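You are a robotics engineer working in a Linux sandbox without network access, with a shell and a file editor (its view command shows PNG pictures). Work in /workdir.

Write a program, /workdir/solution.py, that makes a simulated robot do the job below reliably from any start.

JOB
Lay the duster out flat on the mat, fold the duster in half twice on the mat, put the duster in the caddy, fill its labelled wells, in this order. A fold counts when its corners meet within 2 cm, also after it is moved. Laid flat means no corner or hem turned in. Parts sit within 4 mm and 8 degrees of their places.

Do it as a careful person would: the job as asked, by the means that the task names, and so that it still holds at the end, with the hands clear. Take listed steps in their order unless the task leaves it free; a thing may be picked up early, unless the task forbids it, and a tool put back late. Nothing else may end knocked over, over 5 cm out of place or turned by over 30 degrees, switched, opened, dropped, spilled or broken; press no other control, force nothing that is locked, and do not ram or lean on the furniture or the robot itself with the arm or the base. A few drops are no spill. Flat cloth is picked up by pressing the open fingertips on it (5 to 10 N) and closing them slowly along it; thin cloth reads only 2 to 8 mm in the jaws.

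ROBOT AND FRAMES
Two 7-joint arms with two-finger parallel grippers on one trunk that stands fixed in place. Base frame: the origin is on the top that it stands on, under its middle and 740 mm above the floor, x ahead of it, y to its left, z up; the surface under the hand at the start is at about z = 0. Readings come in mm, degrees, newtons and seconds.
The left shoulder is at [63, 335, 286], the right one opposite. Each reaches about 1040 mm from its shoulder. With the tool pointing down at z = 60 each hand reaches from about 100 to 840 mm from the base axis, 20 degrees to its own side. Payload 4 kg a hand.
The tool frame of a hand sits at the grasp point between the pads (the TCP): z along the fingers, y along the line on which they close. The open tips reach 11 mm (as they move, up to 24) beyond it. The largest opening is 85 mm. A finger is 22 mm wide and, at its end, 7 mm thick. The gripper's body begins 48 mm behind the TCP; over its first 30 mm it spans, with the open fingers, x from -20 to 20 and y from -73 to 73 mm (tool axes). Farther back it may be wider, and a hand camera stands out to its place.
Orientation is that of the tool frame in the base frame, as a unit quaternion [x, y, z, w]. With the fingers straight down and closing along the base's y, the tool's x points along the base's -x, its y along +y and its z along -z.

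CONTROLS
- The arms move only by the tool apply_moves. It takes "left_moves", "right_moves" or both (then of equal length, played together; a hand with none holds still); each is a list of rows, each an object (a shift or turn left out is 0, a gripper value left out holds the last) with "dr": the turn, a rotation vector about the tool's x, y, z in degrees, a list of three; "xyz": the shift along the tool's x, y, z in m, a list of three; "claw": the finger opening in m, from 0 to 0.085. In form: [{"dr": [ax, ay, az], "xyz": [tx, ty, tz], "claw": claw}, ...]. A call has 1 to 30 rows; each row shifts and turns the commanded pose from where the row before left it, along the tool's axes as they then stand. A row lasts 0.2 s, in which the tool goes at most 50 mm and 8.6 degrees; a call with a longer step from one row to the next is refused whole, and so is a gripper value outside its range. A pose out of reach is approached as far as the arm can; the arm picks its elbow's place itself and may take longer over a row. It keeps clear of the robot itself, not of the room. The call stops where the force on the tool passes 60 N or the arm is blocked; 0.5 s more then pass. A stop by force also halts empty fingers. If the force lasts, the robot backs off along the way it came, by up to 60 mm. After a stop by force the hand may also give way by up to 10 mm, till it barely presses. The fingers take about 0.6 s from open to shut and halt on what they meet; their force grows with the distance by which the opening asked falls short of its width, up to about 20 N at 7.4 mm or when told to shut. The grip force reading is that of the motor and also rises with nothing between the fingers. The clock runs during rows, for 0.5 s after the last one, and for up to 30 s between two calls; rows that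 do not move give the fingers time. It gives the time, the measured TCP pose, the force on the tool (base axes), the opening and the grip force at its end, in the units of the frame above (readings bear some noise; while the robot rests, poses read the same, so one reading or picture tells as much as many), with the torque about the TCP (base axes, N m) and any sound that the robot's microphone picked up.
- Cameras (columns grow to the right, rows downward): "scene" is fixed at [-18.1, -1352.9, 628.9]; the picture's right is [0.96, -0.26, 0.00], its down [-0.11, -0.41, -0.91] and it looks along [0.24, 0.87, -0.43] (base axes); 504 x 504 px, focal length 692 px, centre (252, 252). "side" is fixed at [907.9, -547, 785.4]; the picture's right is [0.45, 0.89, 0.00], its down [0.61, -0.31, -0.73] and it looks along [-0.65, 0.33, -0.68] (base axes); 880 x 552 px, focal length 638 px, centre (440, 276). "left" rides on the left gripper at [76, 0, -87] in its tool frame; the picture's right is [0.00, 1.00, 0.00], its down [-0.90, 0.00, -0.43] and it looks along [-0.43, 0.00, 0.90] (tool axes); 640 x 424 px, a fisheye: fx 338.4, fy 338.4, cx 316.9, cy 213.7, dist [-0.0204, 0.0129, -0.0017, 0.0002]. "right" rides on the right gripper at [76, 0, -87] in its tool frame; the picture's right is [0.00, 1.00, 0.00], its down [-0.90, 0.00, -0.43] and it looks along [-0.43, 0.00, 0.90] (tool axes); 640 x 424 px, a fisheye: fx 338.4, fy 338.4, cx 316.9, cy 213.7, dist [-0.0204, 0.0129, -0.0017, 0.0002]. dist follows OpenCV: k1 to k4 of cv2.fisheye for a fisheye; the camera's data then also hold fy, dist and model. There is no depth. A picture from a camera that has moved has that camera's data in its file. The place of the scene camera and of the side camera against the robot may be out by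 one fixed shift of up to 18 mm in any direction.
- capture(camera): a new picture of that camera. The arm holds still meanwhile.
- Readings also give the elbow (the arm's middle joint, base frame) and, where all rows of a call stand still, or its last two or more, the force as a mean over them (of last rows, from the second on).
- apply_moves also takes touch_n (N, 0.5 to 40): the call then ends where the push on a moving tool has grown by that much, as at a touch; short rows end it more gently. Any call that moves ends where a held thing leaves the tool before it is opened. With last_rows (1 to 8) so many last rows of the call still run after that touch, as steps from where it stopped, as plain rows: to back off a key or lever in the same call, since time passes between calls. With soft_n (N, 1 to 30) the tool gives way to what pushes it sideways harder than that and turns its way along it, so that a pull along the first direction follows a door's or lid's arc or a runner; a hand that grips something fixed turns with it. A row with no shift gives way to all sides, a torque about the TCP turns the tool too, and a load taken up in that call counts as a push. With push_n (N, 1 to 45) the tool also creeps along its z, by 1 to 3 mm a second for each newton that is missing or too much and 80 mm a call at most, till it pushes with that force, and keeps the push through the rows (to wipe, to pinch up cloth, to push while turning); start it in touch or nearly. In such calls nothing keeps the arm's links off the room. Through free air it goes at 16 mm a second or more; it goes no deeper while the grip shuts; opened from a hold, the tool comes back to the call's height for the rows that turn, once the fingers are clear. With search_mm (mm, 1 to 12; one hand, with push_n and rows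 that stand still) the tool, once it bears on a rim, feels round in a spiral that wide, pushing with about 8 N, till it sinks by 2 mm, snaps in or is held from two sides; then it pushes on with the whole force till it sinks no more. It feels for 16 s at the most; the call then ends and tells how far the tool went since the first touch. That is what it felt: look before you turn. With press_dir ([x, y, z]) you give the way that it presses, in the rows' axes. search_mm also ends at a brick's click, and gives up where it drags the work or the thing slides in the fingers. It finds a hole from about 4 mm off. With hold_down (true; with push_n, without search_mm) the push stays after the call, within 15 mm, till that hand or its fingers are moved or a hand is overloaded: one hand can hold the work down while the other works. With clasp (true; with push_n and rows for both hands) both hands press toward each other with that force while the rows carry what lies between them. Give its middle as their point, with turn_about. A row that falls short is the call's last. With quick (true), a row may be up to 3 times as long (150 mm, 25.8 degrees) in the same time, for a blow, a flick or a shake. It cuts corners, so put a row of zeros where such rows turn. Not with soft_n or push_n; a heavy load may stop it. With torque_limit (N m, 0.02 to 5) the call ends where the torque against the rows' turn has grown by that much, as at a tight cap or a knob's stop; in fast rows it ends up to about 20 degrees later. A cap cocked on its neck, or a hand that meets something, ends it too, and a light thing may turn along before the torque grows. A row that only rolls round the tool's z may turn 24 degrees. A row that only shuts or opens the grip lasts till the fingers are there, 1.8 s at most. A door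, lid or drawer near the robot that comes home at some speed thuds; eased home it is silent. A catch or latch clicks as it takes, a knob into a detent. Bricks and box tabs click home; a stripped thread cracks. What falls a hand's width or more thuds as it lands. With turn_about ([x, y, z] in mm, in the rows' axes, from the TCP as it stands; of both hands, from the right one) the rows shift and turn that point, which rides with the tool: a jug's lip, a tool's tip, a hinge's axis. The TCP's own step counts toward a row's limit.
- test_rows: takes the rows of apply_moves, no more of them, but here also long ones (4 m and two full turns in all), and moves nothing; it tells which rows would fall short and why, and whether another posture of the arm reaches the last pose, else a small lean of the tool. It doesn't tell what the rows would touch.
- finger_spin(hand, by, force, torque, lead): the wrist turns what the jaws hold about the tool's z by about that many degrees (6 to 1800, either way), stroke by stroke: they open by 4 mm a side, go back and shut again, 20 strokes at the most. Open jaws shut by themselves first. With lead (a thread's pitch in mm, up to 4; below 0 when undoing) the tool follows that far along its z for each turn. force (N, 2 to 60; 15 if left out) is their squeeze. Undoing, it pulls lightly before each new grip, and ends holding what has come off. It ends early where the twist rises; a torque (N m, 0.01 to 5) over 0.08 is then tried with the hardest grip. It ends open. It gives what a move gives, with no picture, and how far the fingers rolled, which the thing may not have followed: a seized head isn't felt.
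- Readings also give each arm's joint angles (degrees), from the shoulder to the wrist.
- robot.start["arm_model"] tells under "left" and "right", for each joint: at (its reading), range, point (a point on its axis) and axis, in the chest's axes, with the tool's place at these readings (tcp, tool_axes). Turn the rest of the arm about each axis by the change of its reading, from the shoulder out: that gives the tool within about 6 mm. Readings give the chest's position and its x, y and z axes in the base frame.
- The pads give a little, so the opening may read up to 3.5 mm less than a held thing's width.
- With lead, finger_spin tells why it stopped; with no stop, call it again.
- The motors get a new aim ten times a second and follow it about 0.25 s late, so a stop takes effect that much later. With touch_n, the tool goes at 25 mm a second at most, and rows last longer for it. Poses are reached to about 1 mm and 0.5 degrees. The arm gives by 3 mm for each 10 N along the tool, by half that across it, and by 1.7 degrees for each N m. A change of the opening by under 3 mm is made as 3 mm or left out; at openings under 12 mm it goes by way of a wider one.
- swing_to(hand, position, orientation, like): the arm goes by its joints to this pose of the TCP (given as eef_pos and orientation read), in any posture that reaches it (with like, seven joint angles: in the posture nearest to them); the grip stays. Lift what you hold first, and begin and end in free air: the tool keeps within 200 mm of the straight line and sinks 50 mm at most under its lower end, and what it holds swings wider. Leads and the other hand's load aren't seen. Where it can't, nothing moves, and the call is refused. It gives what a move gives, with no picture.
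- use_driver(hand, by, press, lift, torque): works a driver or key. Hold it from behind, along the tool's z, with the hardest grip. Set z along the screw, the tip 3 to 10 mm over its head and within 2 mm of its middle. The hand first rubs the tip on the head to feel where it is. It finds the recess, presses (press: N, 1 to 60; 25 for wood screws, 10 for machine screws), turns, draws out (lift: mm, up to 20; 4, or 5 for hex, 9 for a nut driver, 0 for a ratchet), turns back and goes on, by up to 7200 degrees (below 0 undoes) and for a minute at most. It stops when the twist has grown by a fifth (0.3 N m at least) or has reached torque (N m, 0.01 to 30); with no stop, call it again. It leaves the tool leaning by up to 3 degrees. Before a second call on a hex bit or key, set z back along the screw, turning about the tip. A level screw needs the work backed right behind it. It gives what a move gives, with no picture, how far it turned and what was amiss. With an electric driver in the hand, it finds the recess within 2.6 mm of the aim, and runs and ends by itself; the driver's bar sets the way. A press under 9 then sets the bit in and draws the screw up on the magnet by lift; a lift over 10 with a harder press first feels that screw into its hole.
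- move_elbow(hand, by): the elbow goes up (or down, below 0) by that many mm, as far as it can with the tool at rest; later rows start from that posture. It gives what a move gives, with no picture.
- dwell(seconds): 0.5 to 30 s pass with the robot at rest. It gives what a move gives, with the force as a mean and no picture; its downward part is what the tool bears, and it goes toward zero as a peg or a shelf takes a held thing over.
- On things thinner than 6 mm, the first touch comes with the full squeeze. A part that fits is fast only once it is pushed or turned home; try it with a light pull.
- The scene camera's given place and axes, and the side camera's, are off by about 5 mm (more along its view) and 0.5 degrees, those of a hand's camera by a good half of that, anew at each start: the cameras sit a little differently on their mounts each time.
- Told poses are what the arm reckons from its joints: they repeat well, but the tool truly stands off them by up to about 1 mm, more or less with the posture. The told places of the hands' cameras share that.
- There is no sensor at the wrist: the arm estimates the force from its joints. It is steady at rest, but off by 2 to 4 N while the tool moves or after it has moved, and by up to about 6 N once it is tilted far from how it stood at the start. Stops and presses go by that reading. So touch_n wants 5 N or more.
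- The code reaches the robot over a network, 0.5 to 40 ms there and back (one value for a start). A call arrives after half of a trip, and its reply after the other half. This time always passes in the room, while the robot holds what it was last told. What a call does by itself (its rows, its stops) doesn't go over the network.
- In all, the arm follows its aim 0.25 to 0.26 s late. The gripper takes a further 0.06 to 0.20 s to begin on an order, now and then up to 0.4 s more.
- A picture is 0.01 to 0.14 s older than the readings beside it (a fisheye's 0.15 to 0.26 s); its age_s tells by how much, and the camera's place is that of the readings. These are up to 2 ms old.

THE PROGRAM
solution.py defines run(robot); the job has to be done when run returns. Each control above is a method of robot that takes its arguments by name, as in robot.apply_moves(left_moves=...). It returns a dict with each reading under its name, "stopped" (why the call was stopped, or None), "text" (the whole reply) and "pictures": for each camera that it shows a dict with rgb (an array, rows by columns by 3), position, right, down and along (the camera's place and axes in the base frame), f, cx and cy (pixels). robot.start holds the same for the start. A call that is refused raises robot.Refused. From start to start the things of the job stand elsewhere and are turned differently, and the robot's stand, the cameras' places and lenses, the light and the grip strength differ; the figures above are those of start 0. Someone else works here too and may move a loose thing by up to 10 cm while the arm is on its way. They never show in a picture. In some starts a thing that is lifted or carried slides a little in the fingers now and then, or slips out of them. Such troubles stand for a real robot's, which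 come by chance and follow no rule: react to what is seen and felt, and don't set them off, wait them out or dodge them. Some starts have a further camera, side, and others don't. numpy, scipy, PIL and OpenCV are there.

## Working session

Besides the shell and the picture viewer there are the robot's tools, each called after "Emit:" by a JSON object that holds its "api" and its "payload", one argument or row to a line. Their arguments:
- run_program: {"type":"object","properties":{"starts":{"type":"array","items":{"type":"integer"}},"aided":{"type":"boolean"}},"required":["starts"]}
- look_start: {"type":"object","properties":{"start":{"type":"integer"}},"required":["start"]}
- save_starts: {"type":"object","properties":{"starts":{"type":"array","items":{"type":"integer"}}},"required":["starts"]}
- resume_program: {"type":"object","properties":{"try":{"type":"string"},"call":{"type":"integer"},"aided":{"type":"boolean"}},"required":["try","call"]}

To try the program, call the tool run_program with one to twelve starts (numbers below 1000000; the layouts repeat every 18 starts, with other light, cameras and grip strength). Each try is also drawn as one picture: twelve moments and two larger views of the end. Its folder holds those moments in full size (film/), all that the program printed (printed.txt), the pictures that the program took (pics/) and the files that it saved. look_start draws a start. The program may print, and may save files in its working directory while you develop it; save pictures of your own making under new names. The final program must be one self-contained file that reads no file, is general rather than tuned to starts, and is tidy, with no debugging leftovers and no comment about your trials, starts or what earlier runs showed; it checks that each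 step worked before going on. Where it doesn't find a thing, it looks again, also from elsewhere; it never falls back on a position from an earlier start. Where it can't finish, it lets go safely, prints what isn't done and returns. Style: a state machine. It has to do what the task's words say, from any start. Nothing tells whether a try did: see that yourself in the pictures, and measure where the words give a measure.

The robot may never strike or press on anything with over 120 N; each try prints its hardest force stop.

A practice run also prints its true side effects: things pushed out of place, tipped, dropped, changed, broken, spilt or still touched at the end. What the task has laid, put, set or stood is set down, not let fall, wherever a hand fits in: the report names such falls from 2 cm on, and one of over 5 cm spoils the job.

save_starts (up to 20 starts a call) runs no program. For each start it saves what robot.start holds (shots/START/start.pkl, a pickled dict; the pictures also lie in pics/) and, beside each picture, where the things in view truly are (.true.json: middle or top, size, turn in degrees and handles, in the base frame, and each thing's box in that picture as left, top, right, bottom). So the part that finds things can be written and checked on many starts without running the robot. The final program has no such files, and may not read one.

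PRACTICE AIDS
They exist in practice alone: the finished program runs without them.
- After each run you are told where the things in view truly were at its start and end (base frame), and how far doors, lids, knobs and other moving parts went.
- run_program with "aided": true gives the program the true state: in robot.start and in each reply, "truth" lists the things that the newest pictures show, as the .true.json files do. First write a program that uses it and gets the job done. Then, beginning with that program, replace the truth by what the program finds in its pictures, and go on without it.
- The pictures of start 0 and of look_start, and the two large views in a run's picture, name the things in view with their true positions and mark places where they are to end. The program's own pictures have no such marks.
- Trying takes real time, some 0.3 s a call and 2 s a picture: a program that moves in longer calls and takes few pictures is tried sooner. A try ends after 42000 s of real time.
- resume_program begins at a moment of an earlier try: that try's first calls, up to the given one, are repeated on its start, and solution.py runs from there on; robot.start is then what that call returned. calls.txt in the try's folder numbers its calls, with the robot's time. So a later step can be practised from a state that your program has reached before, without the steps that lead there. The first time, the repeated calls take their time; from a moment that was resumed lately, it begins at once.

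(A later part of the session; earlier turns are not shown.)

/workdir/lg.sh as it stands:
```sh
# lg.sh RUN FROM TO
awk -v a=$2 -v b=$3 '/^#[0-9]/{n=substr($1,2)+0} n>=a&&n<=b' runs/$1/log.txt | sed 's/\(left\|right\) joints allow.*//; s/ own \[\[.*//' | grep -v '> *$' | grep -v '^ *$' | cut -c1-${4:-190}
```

```bash
cd /workdir && sh lg.sh 186_start108 135 260 | cut -c1-220
```

```text
#135 t=263.8 ap r [ 548.1 -134.1  124.9] F=[-0.1  2.5 -1.3] gap=25.3 J=[-21  34  42 109 -49  59  43] 
#136 t=266.9 ap l [-70.6 271.2 299.8] F=[-1.1 -0.2 -0.6] gap=85.1 J=[ 36  -4  -9 111   0  72   1] 
#136 t=266.9 ap r [472.3 -81.5 228.5] F=[0.6 0.6 0.2] gap=85.1 J=[-14  12  29 111 -22  60  99] 
#137 capture right
#138 t=269.1 sw r [472.5 -81.2 228.5] F=[-0.1  1.6  0.6] gap=85.1 J=[-36  12   2 111 -16  57  92] 
   cloth [[388, -144], [572, -130], [559, 49], [384, 43]] sides [184.3 179.5 175.4 186.6] area 0.259 blunt [15.5 13.5 26.9 18.4]
== fill after call 138 rt=578 cpu=11
#139 t=272.0 ap r [395.8 332.8 155.5] F=[ 0.8 -1.1  0.1] gap=85.1 J=[ 36  49  39  67 -30  74 -23] 
#140 capture right
   standing 35 [347.4 314.2   0. ] 0 0.6
#141 t=273.0 ap r [346.6 314.5 156.1] F=[ 0.6 -0.1  0.4] gap=55.3 J=[ 42  44  39  77 -28  68 -24] 
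#142 t=277.5 ap r [347.3 314.9  61.4] F=[ 1.3 -0.2  1.4] gap=55.3 J=[ 41  52  36  82 -33  57 -20] 
#143 t=278.2 ap r [345.6 315.3  62.4] F=[0.3 0.3 1.6] gap=55.3 J=[ 41  51  36  82 -33  57 -20] 
#144 t=279.5 ap r [346.1 315.3  62. ] F=[0.1 1.1 2. ] gap=35.9 J=[ 41  52  36  82 -33  57 -20] 
#145 capture right
   held 35 [ 1.1  0.  63.1] was [ 0.3  0.  62. ] tilt 0.0
#146 t=282.4 ap r [377.2 170.3  80. ] F=[0.4 0.7 0.1] gap=35.9 J=[ 38  40  42 106 -35  48 -21] 
#147 capture right
      true tool oil dropper [379.7 170.4  72. ] tilt 0
   held 35 [ 1.4  0.  62.8] was [ 0.3  0.  62. ] tilt 0.0
   disc [382.   97.5  26. ] [381.4  96.8  26. ]
#148 t=284.8 ap r [379.3  97.4 101.7] F=[1.3 1.1 1.1] gap=35.9 J=[ 36  33  45 116 -33  44 -14] 
#149 capture right
      true tool oil dropper [381.8  97.6  94. ] tilt 0
   held 35 [ 1.4  0.  63.2] was [ 0.3  0.  62. ] tilt 0.0
#150 t=285.8 ap r [379.7  97.7  94.8] F=[-0.4 -0.2  1.7] gap=35.9 J=[ 35  34  44 116 -34  43 -13] 
#151 t=286.5 ap r [380.8  96.9  92.1] F=[-0.5  1.1 -0.1] gap=35.9 J=[ 34  34  44 116 -34  43 -12] 
#152 t=288.7 ap r [379.9  98.6  65.9] F=[-1.1  0.1  5.9] gap=35.9 J=[ 32  37  40 117 -38  39 -10] 
#153 t=290.0 ap r [379.6  98.3  64. ] F=[-0.1  0.2  1.5] gap=52.8 J=[ 32  37  40 118 -38  39 -10] 
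#154 t=291.5 ap r [380.1  98.3 155.1] F=[ 0.7 -0.8  0.5] gap=52.8 J=[ 40  27  50 112 -26  52 -19] 
== fill after call 154 rt=598 cpu=12
#155 t=293.7 ap r [563.7 308.6 153. ] F=[-0.9  0.4 -0.3] gap=84.7 J=[ 14  60  37  40 -32  86 -15] 
#156 capture right
      true tool oil dropper [382.5  98.3  58. ] tilt 0
   standing 52 [516.5 292.6   0. ] 0 0.68
#157 t=294.7 ap r [515.7 293.  155.3] F=[0.  0.  1.3] gap=72.0 J=[ 22  54  40  57 -32  78 -13] 
#158 t=300.1 ap r [516.6 294.6  49.5] F=[-1.2  1.1  5.3] gap=76.0 J=[ 22  60  36  63 -34  66 -11] 
#159 t=300.8 ap r [516.3 292.5  46.3] F=[1.3 1.2 6.3] gap=76.8 J=[ 22  60  36  64 -34  65 -10] 
#160 t=302.6 ap r [515.1 291.5  42.8] F=[-0.1  2.3  1.1] gap=0.0 J=[ 22  61  36  64 -34  65 -10] 
!! TROUBLE the polish is not in the hand
== recover after call 160 rt=607 cpu=12
#161 t=303.7 ap l [-70.5 271.3 299.8] F=[-1.1 -0.3 -0.5] gap=85.1 J=[ 36  -4  -9 111   0  72   1] 
#161 t=303.7 ap r [515.  291.5  42.9] F=[0.8 2.2 1.3] gap=22.0 J=[ 22  61  36  64 -34  65 -10] 
#162 t=305.4 ap l [-70.5 271.3 299.8] F=[-1.1 -0.3 -0.5] gap=85.1 J=[ 36  -4  -9 111   0  72   1] 
#162 t=305.4 ap r [515.2 291.3 185.6] F=[ 0.1 -0.6 -0.7] gap=22.0 J=[ 21  52  38  54 -30  82 -14] 
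#163 t=308.1 ap l [-70.6 271.4 299.7] F=[-1.3  0.2 -0.6] gap=85.1 J=[ 35  -4  -8 111  -1  72   2] 
#163 t=308.1 ap r [377. 223. 279.] F=[1.  0.  0.8] gap=85.1 J=[ 48  34  63  82 -35  82 -89] 
#164 t=311.6 sw r [376.9 222.3 279.3] F=[ 0.8  2.1 -1.2] gap=85.1 J=[  11   24    0   81   -4   73 -115] 
#165 capture right
      true polish tin [522.6 242.5  26. ] tilt 89
#166 t=316.2 ap r [219.    6.9 367.1] F=[-0.7  2.5 -0.2] gap=85.1 J=[ 14 -21   3 113  -7  77  34] 
#167 capture right
#168 t=319.3 ap r [382.7 -14.6 264.9] F=[ 0.3  1.3 -0.1] gap=85.1 J=[ -6   9   8 105  -4  73 -19] 
#169 capture right
   standing 52 [514.2 248.8   0. ] 0 0.42
   lying 52 [529.7 221.2  26. ] 106 0.44
   standing 30 [589.9 266.2   0. ] 0 0.52
   lying 30 [560.  248.2  15. ] 31 0.42
   standing 26 [421.1 313.8   0. ] 0 0.64
   lying 26 [425.3 287.1  13. ] 99 0.46
== park after call 169 rt=622 cpu=16
#170 t=326.1 ap r [508.  275.8 181.3] F=[-0.2  0.1  0.4] gap=85.1 J=[-19  37 -28  90   2  34  62] 
#171 capture right
   lying 52 [529.5 222.   26. ] 109 0.57
#172 t=328.7 ap r [515.6 254.7 180.8] F=[-1.1 -0.   1.1] gap=72.4 J=[16 50 -2 57 27 82 38] 
#173 t=335.1 ap r [515.8 254.5  34.7] F=[-0.6  0.1  2. ] gap=72.4 J=[17 61  0 64 28 67 30] 
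#174 t=335.8 ap r [515.6 255.6  34.7] F=[-0.1  0.8  1.5] gap=72.4 J=[17 61  0 64 28 66 31] 
#175 t=337.1 ap r [515.5 255.8  34.7] F=[-0.2 -0.2  1.3] gap=53.2 J=[17 61  0 64 28 66 31] 
#176 capture right
   held 52 [-31.4   0.   28.5] was [-29.2  -0.   22.6] tilt -6.0
#177 t=339.3 ap r [518.8 234.3  59.7] F=[-1.2  0.4 -0.8] gap=53.2 J=[ -5  52 -15  74  14  56  49] 
#178 t=341.8 sw r [519.  234.5  59.9] F=[-1.1 -0.9  0.1] gap=53.2 J=[ -5  48   0  84 -19  44  80] 
#179 t=344.0 sw r [519.7 233.2  59. ] F=[1.8 0.1 0.7] gap=53.2 J=[-13  49   0  90 -45  42 109] 
#180 t=345.9 sw r [519.9 233.5  59.4] F=[ 0.1  2.1 -1.8] gap=53.2 J=[-21  53  -2  94 -66  48 134] 
#181 t=347.5 sw r [520.1 233.3  59.7] F=[ 0.3  0.7 -0.1] gap=53.2 J=[-26  60  -2  94 -78  61 150] 
#182 t=348.4 ap r [519.9 234.5  59.2] F=[ 1.4  0.8 -1. ] gap=53.2 J=[-26  60  -2  94 -78  61 150] 
#183 capture right
      true polish tin [516.9 241.1  44. ] tilt 5
   held 52 [-32.5   0.   33.6] was [-31.4   0.   28.5] tilt -1.5
#184 t=349.8 ap r [519.9 230.8  57.1] F=[ 1.3  0.6 -2.1] gap=53.2 J=[-26  60  -2  94 -77  60 150] 
#185 capture right
      true polish tin [517.6 237.6  42. ] tilt 6
   held 52 [-32.5   0.   33.6] was [-32.5   0.   33.6] tilt 0.0
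#186 t=351.1 ap r [520.7 231.2  46. ] F=[-0.8  1.2 -0.7] gap=53.2 J=[-26  61  -1  94 -77  59 150] 
#187 t=353.3 ap r [520.9 231.1  41.1] F=[2.3 1.1 4.7] gap=53.2 J=[-26  62  -2  94 -78  59 151] 
#188 t=354.6 ap r [520.6 231.3  40.1] F=[1.1 1.3 0.3] gap=69.9 J=[-26  61  -2  94 -78  59 151] 
#189 t=355.9 ap r [520.4 231.3 155.4] F=[ 1.   1.6 -0.5] gap=69.9 J=[-25  48  -1  95 -72  63 137] 
#190 t=357.7 sw r [520.3 231.6 155.6] F=[ 1.6  0.4 -1.3] gap=69.9 J=[-18  42   1  92 -58  55 120] 
#191 t=359.6 sw r [520.5 231.3 155.8] F=[1.7 0.1 0.8] gap=69.9 J=[-14  40  -2  86 -35  51  96] 
#192 t=361.4 sw r [520.4 231.4 155.5] F=[0.3 1.  0.3] gap=69.9 J=[ -5  40  -1  79 -16  56  74] 
#193 t=363.0 sw r [519.9 232.  155.6] F=[-1.3  0.8  0. ] gap=69.9 J=[ 2 44 -1 69  1 67 59] 
== fill after call 193 rt=659 cpu=17
#194 t=365.9 ap r [565.6 257.3 150.8] F=[-0.2  0.2  0.5] gap=85.1 J=[  8  52  19  54 -16  76 -19] 
#195 capture right
      true polish tin [518.3 236.9  23. ] tilt 0
   standing 52 [519.9 236.7   0. ] 0 0.68
#196 t=367.1 ap r [518.4 237.  155. ] F=[-0.2  0.8 -0.1] gap=72.0 J=[ 12  45  19  69 -14  68 -20] 
#197 t=372.0 ap r [519.7 237.1  45.6] F=[1.4 0.4 2.1] gap=72.0 J=[ 12  53  18  75 -18  55 -17] 
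#198 t=372.7 ap r [519.7 237.8  46.4] F=[ 0.5  0.4 -0.6] gap=72.0 J=[ 12  53  19  74 -18  55 -18] 
#199 t=374.0 ap r [519.9 237.7  46.4] F=[1.6 0.4 0. ] gap=52.8 J=[ 12  53  19  74 -18  56 -18] 
#200 capture right
   held 52 [-1.5  0.  46.4] was [-0.9 -0.  46.4] tilt -1.1
#201 t=376.4 ap r [441.9 180.9  63.9] F=[ 2.2  1.1 -0.9] gap=52.8 J=[ 19  42  22  96 -21  46 -30] 
#202 capture right
      true polish tin [440.5 180.3  41. ] tilt 0
   held 52 [-1.2  0.  46.4] was [-0.9 -0.  46.4] tilt -1.1
   disc [446.3  99.5  26. ] [446.4  99.7  26. ]
#203 t=379.0 ap r [446.8 100.8  86.6] F=[ 2.1  0.6 -0.4] gap=52.8 J=[ 13  35  22 106 -19  42 -23] 
#204 capture right
      true polish tin [445.5 100.4  63. ] tilt 0
   held 52 [-1.6  0.  46. ] was [-0.9 -0.  46.4] tilt -0.6
#205 t=380.0 ap r [446.5 100.2  79.2] F=[-0.5 -1.3 -0.5] gap=52.8 J=[ 13  36  22 107 -19  41 -22] 
#206 t=380.7 ap r [446.  100.1  76.4] F=[-0.2 -0.6 -0.5] gap=52.8 J=[ 12  36  22 107 -20  41 -22] 
#207 t=382.8 ap r [446.6 100.8  50.1] F=[0.7 1.8 2.5] gap=52.8 J=[ 11  39  20 108 -21  37 -20] 
#208 t=383.9 ap r [446.3 100.3  48.7] F=[0.3 2.  0.7] gap=69.9 J=[ 11  39  20 108 -21  36 -20] 
#209 t=385.4 ap r [446.  101.1 155.5] F=[-0.8 -0.1  0.9] gap=69.9 J=[ 15  28  25 102 -15  53 -26] 
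== fill after call 209 rt=681 cpu=18
#210 t=387.7 ap r [637.5 279.  154. ] F=[-0.8 -0.8  1.3] gap=84.7 J=[  1  66  20  24 -19  92 -24] 
#211 capture right
      true polish tin [445.5 100.4  27. ] tilt 0
   standing 30 [588.9 267.5   0. ] 0 0.75
#212 t=388.8 ap r [588.2 266.7 156.3] F=[-0.3  0.7  1.6] gap=50.0 J=[  7  56  21  46 -17  80 -22] 
#213 t=393.4 ap r [587.8 268.3  53. ] F=[ 0.1 -0.6  2.3] gap=50.0 J=[  7  62  19  54 -18  67 -20] 
#214 t=394.2 ap r [589.  268.4  54.2] F=[-0.5 -0.4  0.1] gap=50.0 J=[  7  62  19  53 -18  68 -21] 
#215 t=395.3 ap r [588.  268.   53.8] F=[0.6 0.3 0.1] gap=29.3 J=[  7  61  19  54 -18  68 -21] 
#216 capture right
   held 30 [-0.9  0.  54.2] was [ 0.1  0.  53.8] tilt 1.1
#217 t=397.9 ap r [503.7 172.5  72.9] F=[-0.8  1.4  0.9] gap=29.6 J=[ 13  45  23  88 -21  51 -25] 
#218 capture right
      true grease stick [511.2 171.8  40. ] tilt 0
   held 30 [ 7.2  0.  72.8] was [ 0.1  0.  53.8] tilt 0.6
   disc [507.3 102.2  26. ] [507.2 102.6  26. ]
#219 t=400.0 ap r [485.4 218.6  89.9] F=[-0.1  0.1  0.3] gap=29.6 J=[ 18  46  24  83 -20  55 -32] 
#220 capture right
      true grease stick [492.9 218.5  57. ] tilt 1
   held 30 [ 7.2  0.  72.8] was [ 7.2  0.  72.8] tilt 0.0
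#221 t=401.7 ap r [485.1 217.9  73.7] F=[-0.3 -0.   2.6] gap=29.6 J=[ 17  47  23  84 -20  53 -31] 
#222 t=403.9 ap r [485.2 217.8  72.9] F=[0.1 0.8 4.4] gap=29.6 J=[ 17  47  23  84 -20  53 -31] 
#223 t=405.0 ap r [485.  217.6  71.2] F=[1.2 1.3 1.5] gap=48.5 J=[ 17  47  23  84 -21  52 -30] 
#224 t=406.2 ap r [485.6 218.1 155.1] F=[-0.6  0.4 -0.1] gap=48.5 J=[ 18  41  25  79 -18  64 -33] 
== fill after call 224 rt=702 cpu=19
#225 t=407.4 ap r [540.9 233.8 154.9] F=[0.9 0.5 0.2] gap=85.1 J=[ 10  47  20  65 -16  71 -17] 
#226 capture right
      true grease stick [493.6 217.8  40. ] tilt 0
   standing 30 [493.7 217.8   0. ] 0 0.76
#227 t=408.4 ap r [491.7 218.7 154.8] F=[2.2 0.9 0.9] gap=50.4 J=[ 15  41  20  77 -15  64 -19] 
#228 t=413.0 ap r [493.6 217.6  54.2] F=[ 0.1 -0.7  2.1] gap=50.4 J=[ 13  49  18  82 -17  52 -17] 
#229 t=413.7 ap r [493.3 218.6  53.9] F=[ 0.4 -1.2  0.9] gap=50.4 J=[ 13  49  18  82 -17  52 -17] 
#230 t=415.1 ap r [493.3 218.5  53.8] F=[ 0.3 -1.1  1. ] gap=29.6 J=[ 13  49  18  82 -17  52 -17] 
#231 capture right
   held 30 [-0.6  0.  53.8] was [-0.4 -0.  53.8] tilt 1.1
#232 t=417.1 ap r [503.3 173.   71.9] F=[-0.1  1.6  0.1] gap=29.3 J=[ 13  45  23  88 -21  51 -25] 
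#233 capture right
      true grease stick [503.5 172.5  58. ] tilt 0
   held 30 [-1.   0.  53.8] was [-0.4 -0.  53.8] tilt 1.1
   disc [507.3 102.2  26. ] [507.1 102.6  26. ]
#234 t=419.5 ap r [506.6 103.2  93.4] F=[0.6 1.3 0.8] gap=29.3 J=[  8  39  24  96 -19  49 -19] 
#235 capture right
      true grease stick [507.  102.5  80. ] tilt 1
   held 30 [-0.5  0.  53.8] was [-0.4 -0.  53.8] tilt 0.6
#236 t=420.5 ap r [507.  102.4  87. ] F=[-0.5 -0.4  0.2] gap=29.3 J=[  7  39  23  97 -20  48 -18] 
#237 t=421.2 ap r [506.6 103.5  83.9] F=[ 1.5 -0.1  0.3] gap=29.3 J=[  8  40  23  97 -20  47 -18] 
#238 t=423.4 ap r [506.  103.5  57.4] F=[-0.1  0.4  6.1] gap=29.3 J=[  7  42  22  98 -21  44 -17] 
#239 t=424.5 ap r [506.4 103.4  55.8] F=[1.2 1.9 1.7] gap=48.5 J=[  7  42  22  98 -21  43 -17] 
#240 t=425.8 ap r [506.3 104.1 155.5] F=[ 0.  -0.4 -0.4] gap=48.5 J=[  9  34  25  92 -16  58 -21] 
== fill after call 240 rt=722 cpu=20
#241 t=427.9 ap r [468.7 327.4 154.2] F=[1.1 0.3 0.2] gap=85.1 J=[ 20  51  20  57 -16  75 -33] 
#242 capture right
      true grease stick [506.3 103.2  44. ] tilt 0
   standing 26 [421.3 313.8   0. ] 0 0.89
#243 t=428.9 ap r [420.3 313.8 155.2] F=[1.3 0.3 0.4] gap=46.4 J=[ 26  46  22  68 -16  69 -34] 
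#244 t=433.1 ap r [420.4 314.5  65.8] F=[0.4 1.1 1.7] gap=46.4 J=[ 25  52  20  73 -18  58 -33] 
#245 t=433.8 ap r [420.3 314.9  66.6] F=[1.1 0.5 1.4] gap=46.4 J=[ 25  52  20  73 -18  58 -33] 
#246 t=435.1 ap r [420.7 315.2  66.8] F=[ 0.1 -0.1  0.8] gap=26.8 J=[ 25  52  20  73 -18  58 -32] 
#247 capture right
   held 26 [-0.3  0.  67.2] was [-0.3  0.  66.8] tilt 0.0
#248 t=438.4 ap r [554.8 172.   84.1] F=[ 0.1 -1.1 -0.8] gap=26.8 J=[  8  48  23  78 -20  58 -24] 
#249 capture right
      true round brush [555.1 171.8  71. ] tilt 0
   held 26 [-0.3  0.  66.8] was [-0.3  0.  66.8] tilt 0.0
   disc [558.4 104.4  26. ] [557.8 104.6  26. ]
#250 t=440.8 ap r [556.9 105.5 106.7] F=[ 2.2  2.3 -0.6] gap=25.6 J=[  3  42  23  87 -19  55 -17] 
#251 capture right
      true caddy [456.1 -53.   13. ] tilt 0
      true tool oil dropper [382.5  77.1  58. ] tilt 0
      true polish tin [445.5  69.3  27. ] tilt 0
      true grease stick [506.3  63.6  44. ] tilt 0
      true round brush [559.3 105.4  54. ] tilt 0
   held 26 [ 3.7  0.  99. ] was [-0.3  0.  66.8] tilt 1.0
#252 t=443.2 ap r [631.9 169.9 116.9] F=[-0.2 -0.1 -0.1] gap=25.6 J=[  1  53  23  61 -19  69 -22] 
#253 capture right
      true round brush [635.  169.7  63. ] tilt 1
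   held 26 [  1.1   0.  106.4] was [ 3.7  0.  99. ] tilt -0.6
#254 t=444.7 ap r [634.4 170.3 117.8] F=[ 1.   0.4 -0.5] gap=25.6 J=[  0  53  23  60 -19  70 -22] 
#255 capture right
      true round brush [637.1 170.4  64. ] tilt 1
   held 26 [  1.1   0.  106.8] was [  1.1   0.  106.4] tilt 0.0
#256 t=446.1 ap r [635.3 170.3 106.9] F=[ 0.  -0.8  1.9] gap=25.6 J=[  0  54  22  60 -19  69 -22] 
#257 t=448.2 ap r [635.3 170.6 106.9] F=[-0.4 -0.8  5. ] gap=25.6 J=[  0  54  22  60 -19  69 -22] 
#258 t=449.4 ap r [635.3 170.1 104.7] F=[-0.7 -0.7 -0.7] gap=44.5 J=[  0  54  23  60 -19  69 -22] 
#259 t=450.3 ap r [635.1 170.1 154.9] F=[-0.4 -0.8 -0.4] gap=44.5 J=[  0  52  23  56 -18  75 -23] 
== fill after call 259 rt=751 cpu=22
#260 t=451.6 ap r [683.7 188.9 156.5] F=[-1.4  1.   0.4] gap=85.1 J=[ -6  60  18  36 -17  85  -8] 
```

```bash
cd /workdir && cat src/p5_job.py
```

```text
# ---------------------------------------------------------------- looking round

HOVER = 155.0                                  # a TCP height at which a hand clears all the items
LEFT_ASIDE = [-70, 270, 300], down(0), 85      # where the left hand waits
HEAPED, RUMPLED, OPEN, FLAT, HALVED, QUARTERED, STOWED = range(7)


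class Bench:
    """What is known of the things on the bench, and the ways to look at them."""

    def __init__(self, robot):
        self.arms = Arms(robot)
        self.mount = np.zeros(6)
        self.white = np.ones(3)
        self.caddy = None
        self.places = {}            # each item's foot and axis
        self.doubts = 0             # how many looks in a row have shown an item at another place
        self.filled = []            # the items that stand in their wells
        self.stage = HEAPED         # how far the duster has got
        self.shape = None           # the duster as last seen
        self.aim = 0.0              # how far beside the duster's middle line to pinch it
        self.push = 5.5             # how hard to press for that
        self.lead = 45.0            # the heading of the folded duster's closed corner

    def view(self, picture=None):
        picture = picture or self.arms.robot.capture(camera="right")["pictures"]["right"]
        return View(picture, self.arms.frame, self.mount, self.white)

    def view_from(self, pose, left=None):
        """Take the right hand, open, to a pose and look; the left one may go to a pose meanwhile."""
        way = [(*station, 85) for station in self.arms.route("right", pose)]
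        self.arms.move(right=way, rest=1, slack=40, **({"left": [left] * len(way)} if left else {}))
        self.arms.raise_elbow("right")
        return self.view()

    def overhead(self, middle, height):
        """The pose from which the picture is centred on a place and the fingers hide little."""
        return by_camera(at(middle, height), down(90, -13))

    def ground(self, points):
        """The height of what a thing rests on at these places."""
        in_tray = np.abs(self.caddy.local(points)[..., :2]).max(-1) < Caddy.TRAY
        return np.where(in_tray, self.heap() - 8, np.where(self.caddy.distance(points) < 0, Caddy.TOP, 0.0))

    def heap(self):
        return {HEAPED: 56.0, STOWED: 22.0}.get(self.stage, 12.0)

    def first_look(self):
        """Find the caddy, learn from its wells how the camera sits, and give the pictures taken."""
        arms = self.arms
        aside = heading_of(arms.place("left") - arms.foot("left")) - 8
        parked = at(arms.foot("left") + along(aside) * 300, 330), down(aside)
        view, out = self.view(), heading_of(arms.place("right") - arms.foot("right"))
        for turn, reach in ((0, 560), (30, 500), (-25, 500), (15, 400)):
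            if find_wells(view):
                break
            view = self.view_from((at(arms.foot("right") + along(out + turn) * reach, 300), down(out + turn)),
                                  left=parked)
        wells = find_wells(view)
        if not wells:
            raise Trouble("the caddy was not found")
        caddy = Caddy.through(wells)
        row = caddy.place(0, Caddy.ROW)
        out = heading_of(row - arms.foot("right"))
        ahead = out + wrap(caddy.heading - out, 180)
        pictures = [view.picture]
        for turn, height in ((-90, 150), (10, 300), (90, 150)):
            arms.go(right=(at(row, height), down(ahead + turn)), left=parked, rest=1)
            pictures.append(self.view().picture)
        self.mount, misfit = calibrate(pictures, arms.frame)
        wells = find_wells(self.view(pictures[-1]))
        if misfit > 0.8 or not wells:
            raise Trouble("the pictures of the wells do not agree")
        self.white = table_colour([self.view(picture) for picture in pictures[1:]], Caddy.through(wells))
        return pictures

    def find_frame(self, wells_picture):
        """Find the mat and work in its frame from now on; give the picture that showed it."""
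        arms = self.arms
        caddy = Caddy.through(find_wells(self.view(wells_picture)))
        toward = heading_of(caddy.middle)
        for ahead, left, height in ((270, 60, 470), (230, 110, 520), (330, 20, 520)):
            lookout = along(toward) * ahead + along(toward + 90) * left
            view = self.view_from(by_camera(at(lookout, height), down(toward + 90, -13)))
            mat = find_mat(view)
            if mat:
                toward = heading_of(caddy.middle - mat[0])
                arms.frame = Frame(mat[0], toward + wrap(mat[1] - toward, 90))
                self.caddy = Caddy.through(find_wells(self.view(wells_picture)))
                return view.picture
        raise Trouble("the mat was not found")

    def check_caddy(self, view):
        """Make sure from a view, or from others, where the caddy stands; True if it has not moved."""
        empty = [name for name in Caddy.WELLS if name not in self.filled]

        def in_place(view):
            wells = trace_wells(view, self.caddy)
            return sum(span(wells[name], self.caddy.well(name)) < 5 for name in empty if name in wells)

        for side in (None, 0, 70, -70):
            if side is not None:
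                view = self.view_from(self.overhead(self.caddy.place(side - 30, 130), 320))
            wells = {name: place for name, place in find_wells(view, 2).items() if name in empty}
            found = Caddy.through(wells) if len(wells) > 1 else None
            if in_place(view) >= min(2, len(empty)):
                self.caddy = found if len(wells) > 2 else self.caddy
                return True
            if found and abs(wrap(found.heading - self.caddy.heading)) < 45:
                for name in self.filled:
                    self.places[name] = at(found.well(name), Caddy.FLOOR), UP
                self.caddy = found
                return False
        raise Trouble("the caddy was not found")

    def find_items(self, views):
        """Find the items that are not in their wells, from more sides where the views leave doubt."""
        lookouts = [by_camera([470, 0, 340], down(10, 8)), by_camera([420, 150, 360], down(-60, 5)),
                    self.overhead([220, 60], 470), by_camera([560, 200, 330], down(20, 0)),
                    by_camera([330, -60, 330], down(70, 0))]
        missing = {name: [] for name in ITEMS if name not in self.filled}
        for count, lookout in enumerate(lookouts):
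            views.append(self.view_from(lookout))
            for name in list(missing) if len(views) > 2 else ():
                foot, axis, score, lead = find_item(views[-3:], ITEMS[name], np.array([330.0, 80, 0]), 360, self.ground)
                agreeing = sum(span(foot, guess) < 10 for guess in missing[name])
                missing[name].append(foot)
                if score > 0.33 - 0.05 * agreeing and lead > 0.1 - 0.03 * count:
                    self.places[name] = foot, axis
                    del missing[name]
            if not missing:
                return
        raise Trouble(f"the {min(missing)} was not found")


# ---------------------------------------------------------------- moving the items

SPOTS = [np.array([u, v, 0.0]) for u in range(638, 220, -24) for v in range(-70, 380, 24)]

# Ways to move a lying item: how far behind its middle and above its top the fingertips begin, their lean, their travel.
NUDGES = (40, -18, 0, 70), (7, 4, 0, 42), (15, 8, 40, 34), (11, 8, 40, 22), (7, 8, 40, 12)


def in_the_way(foot):
    """Whether a thing at this place would hinder the work with the duster."""
    return foot[0] < 335 or foot[1] < 250


def leans_far(pose):
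    return pose[1].apply(UP)[2] > -0.77


def upright_pose(hold, foot, camera):
    """The hand's pose in which an item, held so, stands on a place."""
    rot = down(camera, math.degrees(math.atan2(-hold[1][0], -hold[1][2])))
    return foot - rot.apply(hold[0]), rot


class Porter(Bench):
    """Takes the items with the right hand, carries them and stands them down.

    A hold is an item's foot and axis in the tool frame.
    """

    def posts(self, but):
        """What a hand has to keep clear of, as upright posts; but names the item that it works on."""
        posts = [(self.arms.foot("right"), 55, 340), (self.arms.trunk(), 80, 900)]
        if but:
            posts.append((at(LEFT_ASIDE[0], 0), 150, 900))
        for name, (foot, axis) in self.places.items():
            item = ITEMS[name]
            if name != but and axis[2] > 0.7:
                posts.append((foot, item.width / 2, foot[2] + item.height + 2))
            elif name != but:
                posts += [(foot + axis * item.height * share, item.width / 2 + 4, foot[2] + item.width / 2)
                          for share in (0.1, 0.37, 0.63, 0.9)]
        return posts

    def room_at(self, pose, name, gap, hold=None):
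        """How much room the right hand has at a pose, with the item in it if a hold is given."""
        hand = pose[0] + pose[1].apply(hand_points(round(gap)))
        load = [pose[0] + pose[1].apply(item_points(ITEMS[name], *hold))] if hold else []
        return min(room(np.vstack([hand, *load]), self.posts(name), self.caddy, self.heap()), hand[:, 2].min() + 14)

    def can_be_at(self, pose, name, least, gap=None):
        """Whether the hand, open for an item or to a gap, has this much room at a pose and gets there from above."""
        return (self.room_at(pose, name, ITEMS[name].width + 20 if gap is None else gap) > least
                and all(self.arms.reaches("right", (place, pose[1])) for place in (pose[0], at(pose[0], HOVER))))

    def grasps(self, name, for_well):
        """The ways to take an item, as (cost, pose)."""
        item, (foot, axis) = ITEMS[name], self.places[name]
        out = heading_of(foot - self.arms.foot("right"))
        if axis[2] > 0.7:
            best = self.caddy.heading + 20 if for_well else out
            return [(0.12 * lean + 0.02 * abs(wrap(out + turn - best)),
                     (foot + UP * item.grip, down(out + turn, lean)))
                    for lean in ((0,) if for_well else (0, 10, 20, 28, 36)) for turn in range(-135, 136, 15)]
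        choices = []
        for lean, bank, side, share in itertools.product(range(-24, 45, 8), (0, -12, 12), (0, 180), (0.53, 0.68, 0.33)):
            rot = tip_over(heading_of(axis) + 90, bank) * down(heading_of(axis) + side, lean, heading_of(axis))
            middle = foot + axis * min(item.height * share, item.grip)
            floor = foot[2] - item.width / 2 + 3 + (item.width / 2 + 14) * abs(rot.apply([0, 1, 0])[2])
            back = max(0.0, (by_tips(at(middle, floor), rot, item.width)[0][2] - middle[2]) / -rot.apply(UP)[2])
            cost = 0.2 * abs(lean - 28) + 0.3 * abs(bank) + side / 30 + 30 * abs(share - 0.53)
            choices.append((cost, (middle - rot.apply(UP) * back, rot)))
        return choices

    def grasp_pose(self, name, least, for_well=False):
        gap = ITEMS[name].width + 20
        choices = [(cost - min(self.room_at(pose, name, gap), 16), pose) for cost, pose in self.grasps(name, for_well)]
        return next((pose for _, pose in sorted(choices, key=lambda choice: choice[0])
                     if self.can_be_at(pose, name, least)), None)

    def free_spots(self, name):
        """Places where an item can stand, the best first."""
        others = self.posts(name)
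        here = self.arms.place("right")
        free = [spot for spot in SPOTS if self.caddy.distance(spot) > 62 and span(spot, self.arms.foot("right")) < 690
                and all(span(spot, foot) > radius + 52 for foot, radius, _ in others)]
        if self.stage == STOWED:
            return sorted(free, key=lambda spot: span(spot, here))
        return sorted(free, key=lambda spot: span(spot, here) + 2000 if in_the_way(spot)
                      else 2 * abs(spot[1] - min(310, 560 - spot[0] / 2)) - spot[0] + 400 * (spot[0] > 600 or spot[1] > 330))

    def spot_pose(self, name, hold):
        """A pose in which the held item stands on a free place, or failing that lies there easy to take."""
        arms = self.arms
        start = arms.pose("right")
        camera = attitude(start[1])[0]
        turns = sorted(range(-180, 180, 15), key=abs)
        spots = self.free_spots(name)
        standing = (upright_pose(hold, spot, camera + turn) for spot in spots for turn in turns)
        roomy = sorted(spots, key=lambda spot: 0.1 * spot[0] - room(at(spot, 50)[None], self.posts(name), self.caddy, 50))
        headings = (heading_of(roomy[0] - arms.foot("right")) + side for side in (100, -100, 130, -130))
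        yaws = [Rotation.from_euler("z", heading - heading_of(start[1].apply(hold[1])), degrees=True)
                for heading in headings]
        lying = ((at(spot, ITEMS[name].width / 2) - (yaw * start[1]).apply(hold[0] + hold[1] * 50), yaw * start[1])
                 for spot in roomy for yaw in yaws)
        for pose in itertools.chain(standing, lying):
            if (self.room_at(pose, name, ITEMS[name].width, hold) > 12 and self.can_be_at(pose, name, 8)
                    and arms.can_tilt("right", (at(pose[0], HOVER), pose[1]))):
                return pose
        raise Trouble(f"there is no free place for the {name}")

    def sight(self, name, grasp):
        """Look at an item from above the pose to take it in; True if it is where it was thought to be."""
        item, (foot, axis) = ITEMS[name], self.places[name]
        above = at(grasp[0], HOVER + foot[2]), grasp[1]
        aside = above[0] + at(grasp[1].apply([50, 0, 0]), 0), grasp[1]
        roomy = self.room_at(aside, name, 85) > 10 and self.arms.reaches("right", aside)
        find = find_standing if axis[2] > 0.7 else find_lying
        middle = foot + axis * item.height / 2
        views = [self.view_from(aside if roomy else above)]
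        new_foot, new_axis, score = find(views, item, middle, 110, self.ground)
        if item is TIN and tin_match(views, new_foot[None], new_axis[None])[0] < 0.5:
            raise Trouble(f"the {name} is not as it was")
        if item is TIN and new_axis @ axis < -0.9:      # a single view may mistake its ends
            new_foot, new_axis = new_foot + new_axis * item.width, -new_axis
        in_place = span(new_foot, foot) < 9 and new_axis @ axis > 0.98
        if score < (0.12 if in_place else 0.22):
            raise Trouble(f"the {name} is not where it was")
        self.places[name] = new_foot, new_axis
        self.doubts = 0 if in_place else self.doubts + 1
        return in_place

    def roll_clear(self, name):
        """Push or roll a fallen item, with the fingertips, away from what it leans on or what keeps the hand off it."""
        arms, item, (foot, axis) = self.arms, ITEMS[name], self.places[name]
        way = max((along(heading_of(axis) + turn) for turn in (90, -90)),
                  key=lambda way: room(item_points(item, foot + way * 25, axis), self.posts(name), self.caddy, 0))
        for (behind, above, bank, travel), side, lean in itertools.product(NUDGES, (0, 180), (0, 15, -15)):
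            camera = heading_of(axis if bank else way) + side
            place, rot = by_tips(foot + axis * item.height * 0.45 - way * behind + UP * (item.width / 2 + above),
                                 tip_over(heading_of(way), bank) * down(camera, lean, heading_of(axis)))
            if axis[2] < 0.7 and self.can_be_at((place, rot), name, -7 if bank else 0, gap=0):
                arms.move(right=[(*station, 0) for station in arms.route("right", (at(place, HOVER), rot))])
                arms.go(right=(place, rot), step=10, touch_n=12)
                if above > 0:
                    arms.settle("right")
                arms.shift(right=way * travel, step=4)
                arms.go(right=(at(arms.place("right"), HOVER), None))
                return
        raise Trouble(f"the {name} cannot be reached")

    def take(self, name, pose):
        """Lower the hand round an item, grip it and give the hold."""
        arms, item = self.arms, ITEMS[name]
        above = at(pose[0], HOVER + self.places[name][0][2]), pose[1]
        arms.move(right=[(*station, item.width + 20) for station in arms.route("right", above)])
        free = arms.force("right")[2]
        if arms.go(right=pose, step=10, touch_n=15) or arms.force("right")[2] > free + 7:
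            raise Trouble(f"the hand met something at the {name}")
        arms.go(right=pose)
        arms.go(right=(None, None, 0), rest=1)
        foot, axis = self.places[name]
        place, rot = arms.pose("right")
        flat = np.array([1, 0, 1])
        hold = rot.inv().apply(foot - place) * flat, unit(rot.inv().apply(axis) * flat)
        return self.check_hold(name, hold)[0]

    def check_hold(self, name, hold):
        """Look how the item sits in the fingers; give the hold, whether it is as it was, and the view."""
        if abs(self.arms.gap("right") - ITEMS[name].width) > 5:
            raise Trouble(f"the {name} is not in the hand")
        view = self.view()
        seen = find_held(view, ITEMS[name], self.arms.pose("right"), hold)
        same = np.linalg.norm(seen[0] - hold[0]) < 4 and seen[1] @ hold[1] > math.cos(math.radians(4))
        return hold if same else seen, same, view

    def carry(self, name, hold, end):
        """Carry the held item to a little above a pose, as low as the things on the way allow."""
        arms, item = self.arms, ITEMS[name]
        start = arms.pose("right")
        base = max(start[0][2], end[0][2]) + 18
        poses = [start, without_lean(end), end] if leans_far(end) else [start, end]
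        bends = [np.array([u, v, 0.0]) for u in (230, 290, 360, 450) for v in (0, 120, 220, 290)]

        def length(bend):
            return span(start[0], bend) + span(bend, end[0])

        heights = (0, 24), (0, 10), (24, 10), (60, 10), (110, 10)
        for (lift, margin), bend in itertools.product(heights, [None, *sorted(bends, key=length)[:9]]):
            way = [(at(place, base + lift), rot) for place, rot in poses]
            if bend is not None:
                turned = arms.between("right", *way[:2])(span(start[0], bend) / length(bend))[1]
                way.insert(1, (at(bend, base + lift), turned))
            least = min(margin, *(self.room_at(pose, name, item.width, hold) - 1 for pose in (way[0], way[-1])))
            if all(self.room_at(arms.between("right", *leg)(share), name, item.width, hold) > least
                   for leg in zip(way, way[1:]) for share in np.linspace(0, 1, 14)):
                break
        if leans_far(end):
            arms.move(right=way[:-1], step=22)
            arms.tilt("right", way[-1])
            way = []
        arms.move(right=[*way, (end[0] + UP * 18, end[1])], step=22, rest=1)

    def let_go(self, name):
        arms = self.arms
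        arms.go(right=(None, None, ITEMS[name].width + 18), rest=1)
        arms.go(right=(at(arms.place("right"), HOVER), None), step=30)

    def stand_down(self, name, hold):
        """Stand the held item on a free place."""
        arms = self.arms
        pose = self.spot_pose(name, hold)
        self.carry(name, hold, pose)
        spot, upright = pose[0] + pose[1].apply(hold[0]), pose[1].apply(hold[1])[2] > 0.7
        for _ in range(3):
            hold, same, _ = self.check_hold(name, hold)
            if same or not upright:
                break
            pose = upright_pose(hold, spot, attitude(pose[1])[0])
            arms.move(right=[(arms.place("right") + UP * 8, None), (pose[0] + UP * 12, pose[1])], step=15, rest=1)
        if not arms.go(right=(pose[0] + UP, pose[1]), step=5, touch_n=12):
            arms.settle("right")
        place, rot = arms.pose("right")
        self.places[name] = place + rot.apply(hold[0]), UP if upright else rot.apply(hold[1])
        self.let_go(name)
        if leans_far(pose):
            arms.tilt("right", without_lean(arms.pose("right")))

    def beside_well(self, name, hold):
        """A pose on the table with room for the held item, from which its well is seen."""
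        caddy, width = self.caddy, ITEMS[name].width
        shifts = sorted(itertools.product(range(-90, 31, 15), range(-10, 51, 15)), key=np.linalg.norm)
        poses = [upright_pose(hold, caddy.place(Caddy.WELLS[name][0] + ahead, Caddy.ROW + 50 + width / 2 + left),
                              caddy.heading) for ahead, left in shifts]
        return max(poses, key=lambda pose: min(self.room_at((pose[0] + UP * 18, pose[1]), name, width, hold), 13))

    def insert(self, name, hold):
        """Stand the held item in its well; False if it has slid in the fingers on the way."""
        arms, caddy = self.arms, self.caddy
        self.carry(name, hold, self.beside_well(name, hold))
        hold, same, view = self.check_hold(name, hold)
        well = trace_disc(view, caddy.well(name), Caddy.WELLS[name][1])
        if not same or well is None:
            self.stand_down(name, hold)
            return False
        place, rot = upright_pose(hold, well, caddy.heading)
        arms.move(right=[(at(arms.place("right"), place[2] + 14), rot), (place + UP * 14, rot)], step=15, rest=1)
        hold, same, _ = self.check_hold(name, hold)
        if not same:
            self.stand_down(name, hold)
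            return False
        for height in (7, 4):
            arms.go(right=(place + UP * height, rot))
        seated = place[2] - Caddy.TOP + Caddy.FLOOR
        for _ in range(2):
            arms.go(right=(at(place, seated - 2), rot), step=4, touch_n=8)
            if arms.place("right")[2] > seated + 8:
                arms.call("apply_moves", right_moves=[{}] * 3, push_n=9, search_mm=5)
            if arms.place("right")[2] < seated + 8:
                self.places[name] = at(well, Caddy.FLOOR), UP
                self.let_go(name)
                return True
            arms.go(right=(place + UP * 5, rot))
        self.stand_down(name, self.check_hold(name, hold)[0])
        return False
```

```bash
cd /workdir && sh lg.sh 186_start108 260 300 | cut -c1-200; tail -25 runs/186_start108/printed.txt | cut -c1-200
```

```text
#260 t=451.6 ap r [683.7 188.9 156.5] F=[-1.4  1.   0.4] gap=85.1 J=[ -6  60  18  36 -17  85  -8] 
#261 capture right
      true round brush [637.8 171.1  53. ] tilt 0
   standing 26 [637.9 171.6   0. ] 0 0.91
#262 t=452.7 ap r [636.8 172.  155.3] F=[0.8 1.4 0.1] gap=46.4 J=[ -2  52  19  55 -15  75  -7] 
#263 t=456.9 ap r [637.5 171.8  65.8] F=[0.5 1.1 1.1] gap=46.4 J=[ -2  57  17  61 -16  64  -6] 
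#264 t=457.6 ap r [637.5 171.7  65.6] F=[0.2 0.4 2.2] gap=46.4 J=[ -2  57  17  61 -16  64  -5] 
#265 t=458.9 ap r [636.5 171.9  65.3] F=[ 1.3 -1.8  0.9] gap=27.6 J=[ -2  57  17  61 -16  64  -5] 
#266 capture right
   held 26 [ 0.1  0.  66.1] was [ 0.5  0.  65.3] tilt 0.0
#267 t=463.4 ap r [554.4 172.6  83.9] F=[-1.1  0.1  0.7] gap=27.6 J=[  8  48  23  78 -20  58 -24] 
#268 capture right
      true round brush [555.8 172.5  72. ] tilt 0
   held 26 [ 0.5  0.  66.1] was [ 0.5  0.  65.3] tilt 0.0
   disc [558.4 104.4  26. ] None
#269 t=465.5 ap r [564.8 218.6  83.2] F=[-0.6 -1.   0.3] gap=27.6 J=[  9  53  22  68 -20  62 -28] 
#270 capture right
      true round brush [566.4 218.5  71. ] tilt 0
   held 26 [ 0.1  0.  66.5] was [ 0.5  0.  65.3] tilt 0.0
#271 t=467.1 ap r [564.  218.4  66.2] F=[ 0.5 -0.1  0. ] gap=27.6 J=[  9  54  22  69 -20  61 -28] 
#272 t=469.2 ap r [564.5 218.3  65.4] F=[-1.5 -1.1  4.3] gap=27.6 J=[  9  54  22  69 -20  61 -28] 
#273 t=470.6 ap r [564.7 218.5  63. ] F=[-0.4 -0.1  1.1] gap=44.1 J=[  9  54  22  69 -20  60 -28] 
#274 t=471.9 ap r [564.9 217.7 155.7] F=[ 0.5  0.9 -0.4] gap=44.1 J=[  9  48  23  64 -18  72 -30] 
== fill after call 274 rt=773 cpu=23
#275 t=473.4 ap r [609.4 241.4 153.9] F=[-1.6  0.1  2.1] gap=85.1 J=[  3  55  17  47 -14  79  -7] 
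#276 capture right
      true round brush [565.7 217.8  53. ] tilt 0
   standing 26 [566.1 217.7   0. ] 0 0.89
#277 t=474.6 ap r [564.5 219.  155.6] F=[ 0.9  0.2 -0.6] gap=46.4 J=[  6  48  17  63 -13  71  -7] 
#278 t=478.7 ap r [565.1 218.5  64.6] F=[ 0.1 -0.7  2.9] gap=46.4 J=[  6  54  16  69 -14  60  -6] 
#279 t=479.5 ap r [565.  218.   66.5] F=[0.4 0.3 0.6] gap=46.4 J=[  6  53  16  69 -14  60  -6] 
#280 t=480.6 ap r [565.1 218.2  67. ] F=[ 3.2 -0.1  0.5] gap=26.4 J=[  6  53  16  69 -14  60  -6] 
#281 capture right
   held 26 [ 0.1  0.  67. ] was [ 0.1  0.  67. ] tilt 0.0
#282 t=482.8 ap r [554.8 172.3  84.2] F=[ 0.9 -0.4 -0.6] gap=26.4 J=[  8  48  23  78 -20  58 -23] 
#283 capture right
      true round brush [555.1 171.8  70. ] tilt 0
   held 26 [-0.5  0.  67. ] was [ 0.1  0.  67. ] tilt 0.6
   disc [558.4 104.4  26. ] None
#284 t=484.9 ap r [564.8 219.2  85.6] F=[-0.1  0.5  0.2] gap=26.4 J=[  9  52  23  68 -20  63 -28] 
#285 capture right
      true round brush [565.7 219.2  72. ] tilt 0
   held 26 [ 0.1  0.  67. ] was [ 0.1  0.  67. ] tilt 0.0
#286 t=486.5 ap r [564.9 218.   67.5] F=[1.1 1.5 1.8] gap=26.4 J=[  9  54  22  69 -21  60 -27] 
#287 t=488.7 ap r [565.1 218.2  67.1] F=[-0.4  0.6  4.6] gap=26.4 J=[  9  54  22  69 -21  60 -27] 
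#288 t=489.8 ap r [564.9 218.1  65.8] F=[-0.4 -0.1  1.2] gap=44.1 J=[  9  54  22  69 -21  60 -27] 
#289 t=490.9 ap r [564.4 218.4 155.1] F=[ 1.8  0.1 -0.6] gap=44.1 J=[  9  48  24  64 -18  71 -29] 
== fill after call 289 rt=791 cpu=24
#290 t=492.4 ap r [610.  241.7 154.5] F=[-1.4 -1.3  1.6] gap=85.1 J=[  3  56  17  47 -14  80  -7] 
#291 capture right
      true round brush [565.7 217.8  53. ] tilt 0
   standing 26 [565.7 218.5   0. ] 0 0.89
#292 t=493.6 ap r [564.6 219.  155.8] F=[-0.   0.1  0.7] gap=46.4 J=[  6  47  17  64 -14  71  -6] 
#293 t=497.9 ap r [564.7 218.8  65.2] F=[ 0.7 -1.3  2.1] gap=46.4 J=[  6  53  16  69 -15  60  -5] 
#294 t=498.6 ap r [564.4 218.8  66.3] F=[-0.1 -0.7  0. ] gap=46.4 J=[  6  54  16  68 -15  60  -6] 
#295 t=499.9 ap r [564.9 219.   66.2] F=[ 0.8  1.1 -1. ] gap=27.2 J=[  6  54  16  68 -15  60  -6] 
#296 capture right
   held 26 [-0.1  0.  66.6] was [-0.1 -0.  66.2] tilt 0.0
#297 t=502.2 ap r [555.4 172.7  84.5] F=[0.2 0.8 0.1] gap=26.4 J=[  8  48  23  78 -21  57 -23] 
#298 capture right
      true round brush [562.9 172.5  53. ] tilt 0
   held 26 [ 7.3  0.  84.6] was [-0.1 -0.  66.2] tilt -0.6
   disc [558.4 104.4  26. ] None
#299 t=504.3 ap r [558.2 217.9 103.3] F=[ 0.4 -0.7  3.8] gap=25.6 J=[ 10  51  24  68 -20  66 -28] 
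#300 capture right
      true round brush [565.7 217.8  53. ] tilt 1
   held 26 [  7.5   0.  103.7] was [ 7.3  0.  84.6] tilt 0.0
fill: the polish is not in the hand
Not done: put the brush in its well.
```

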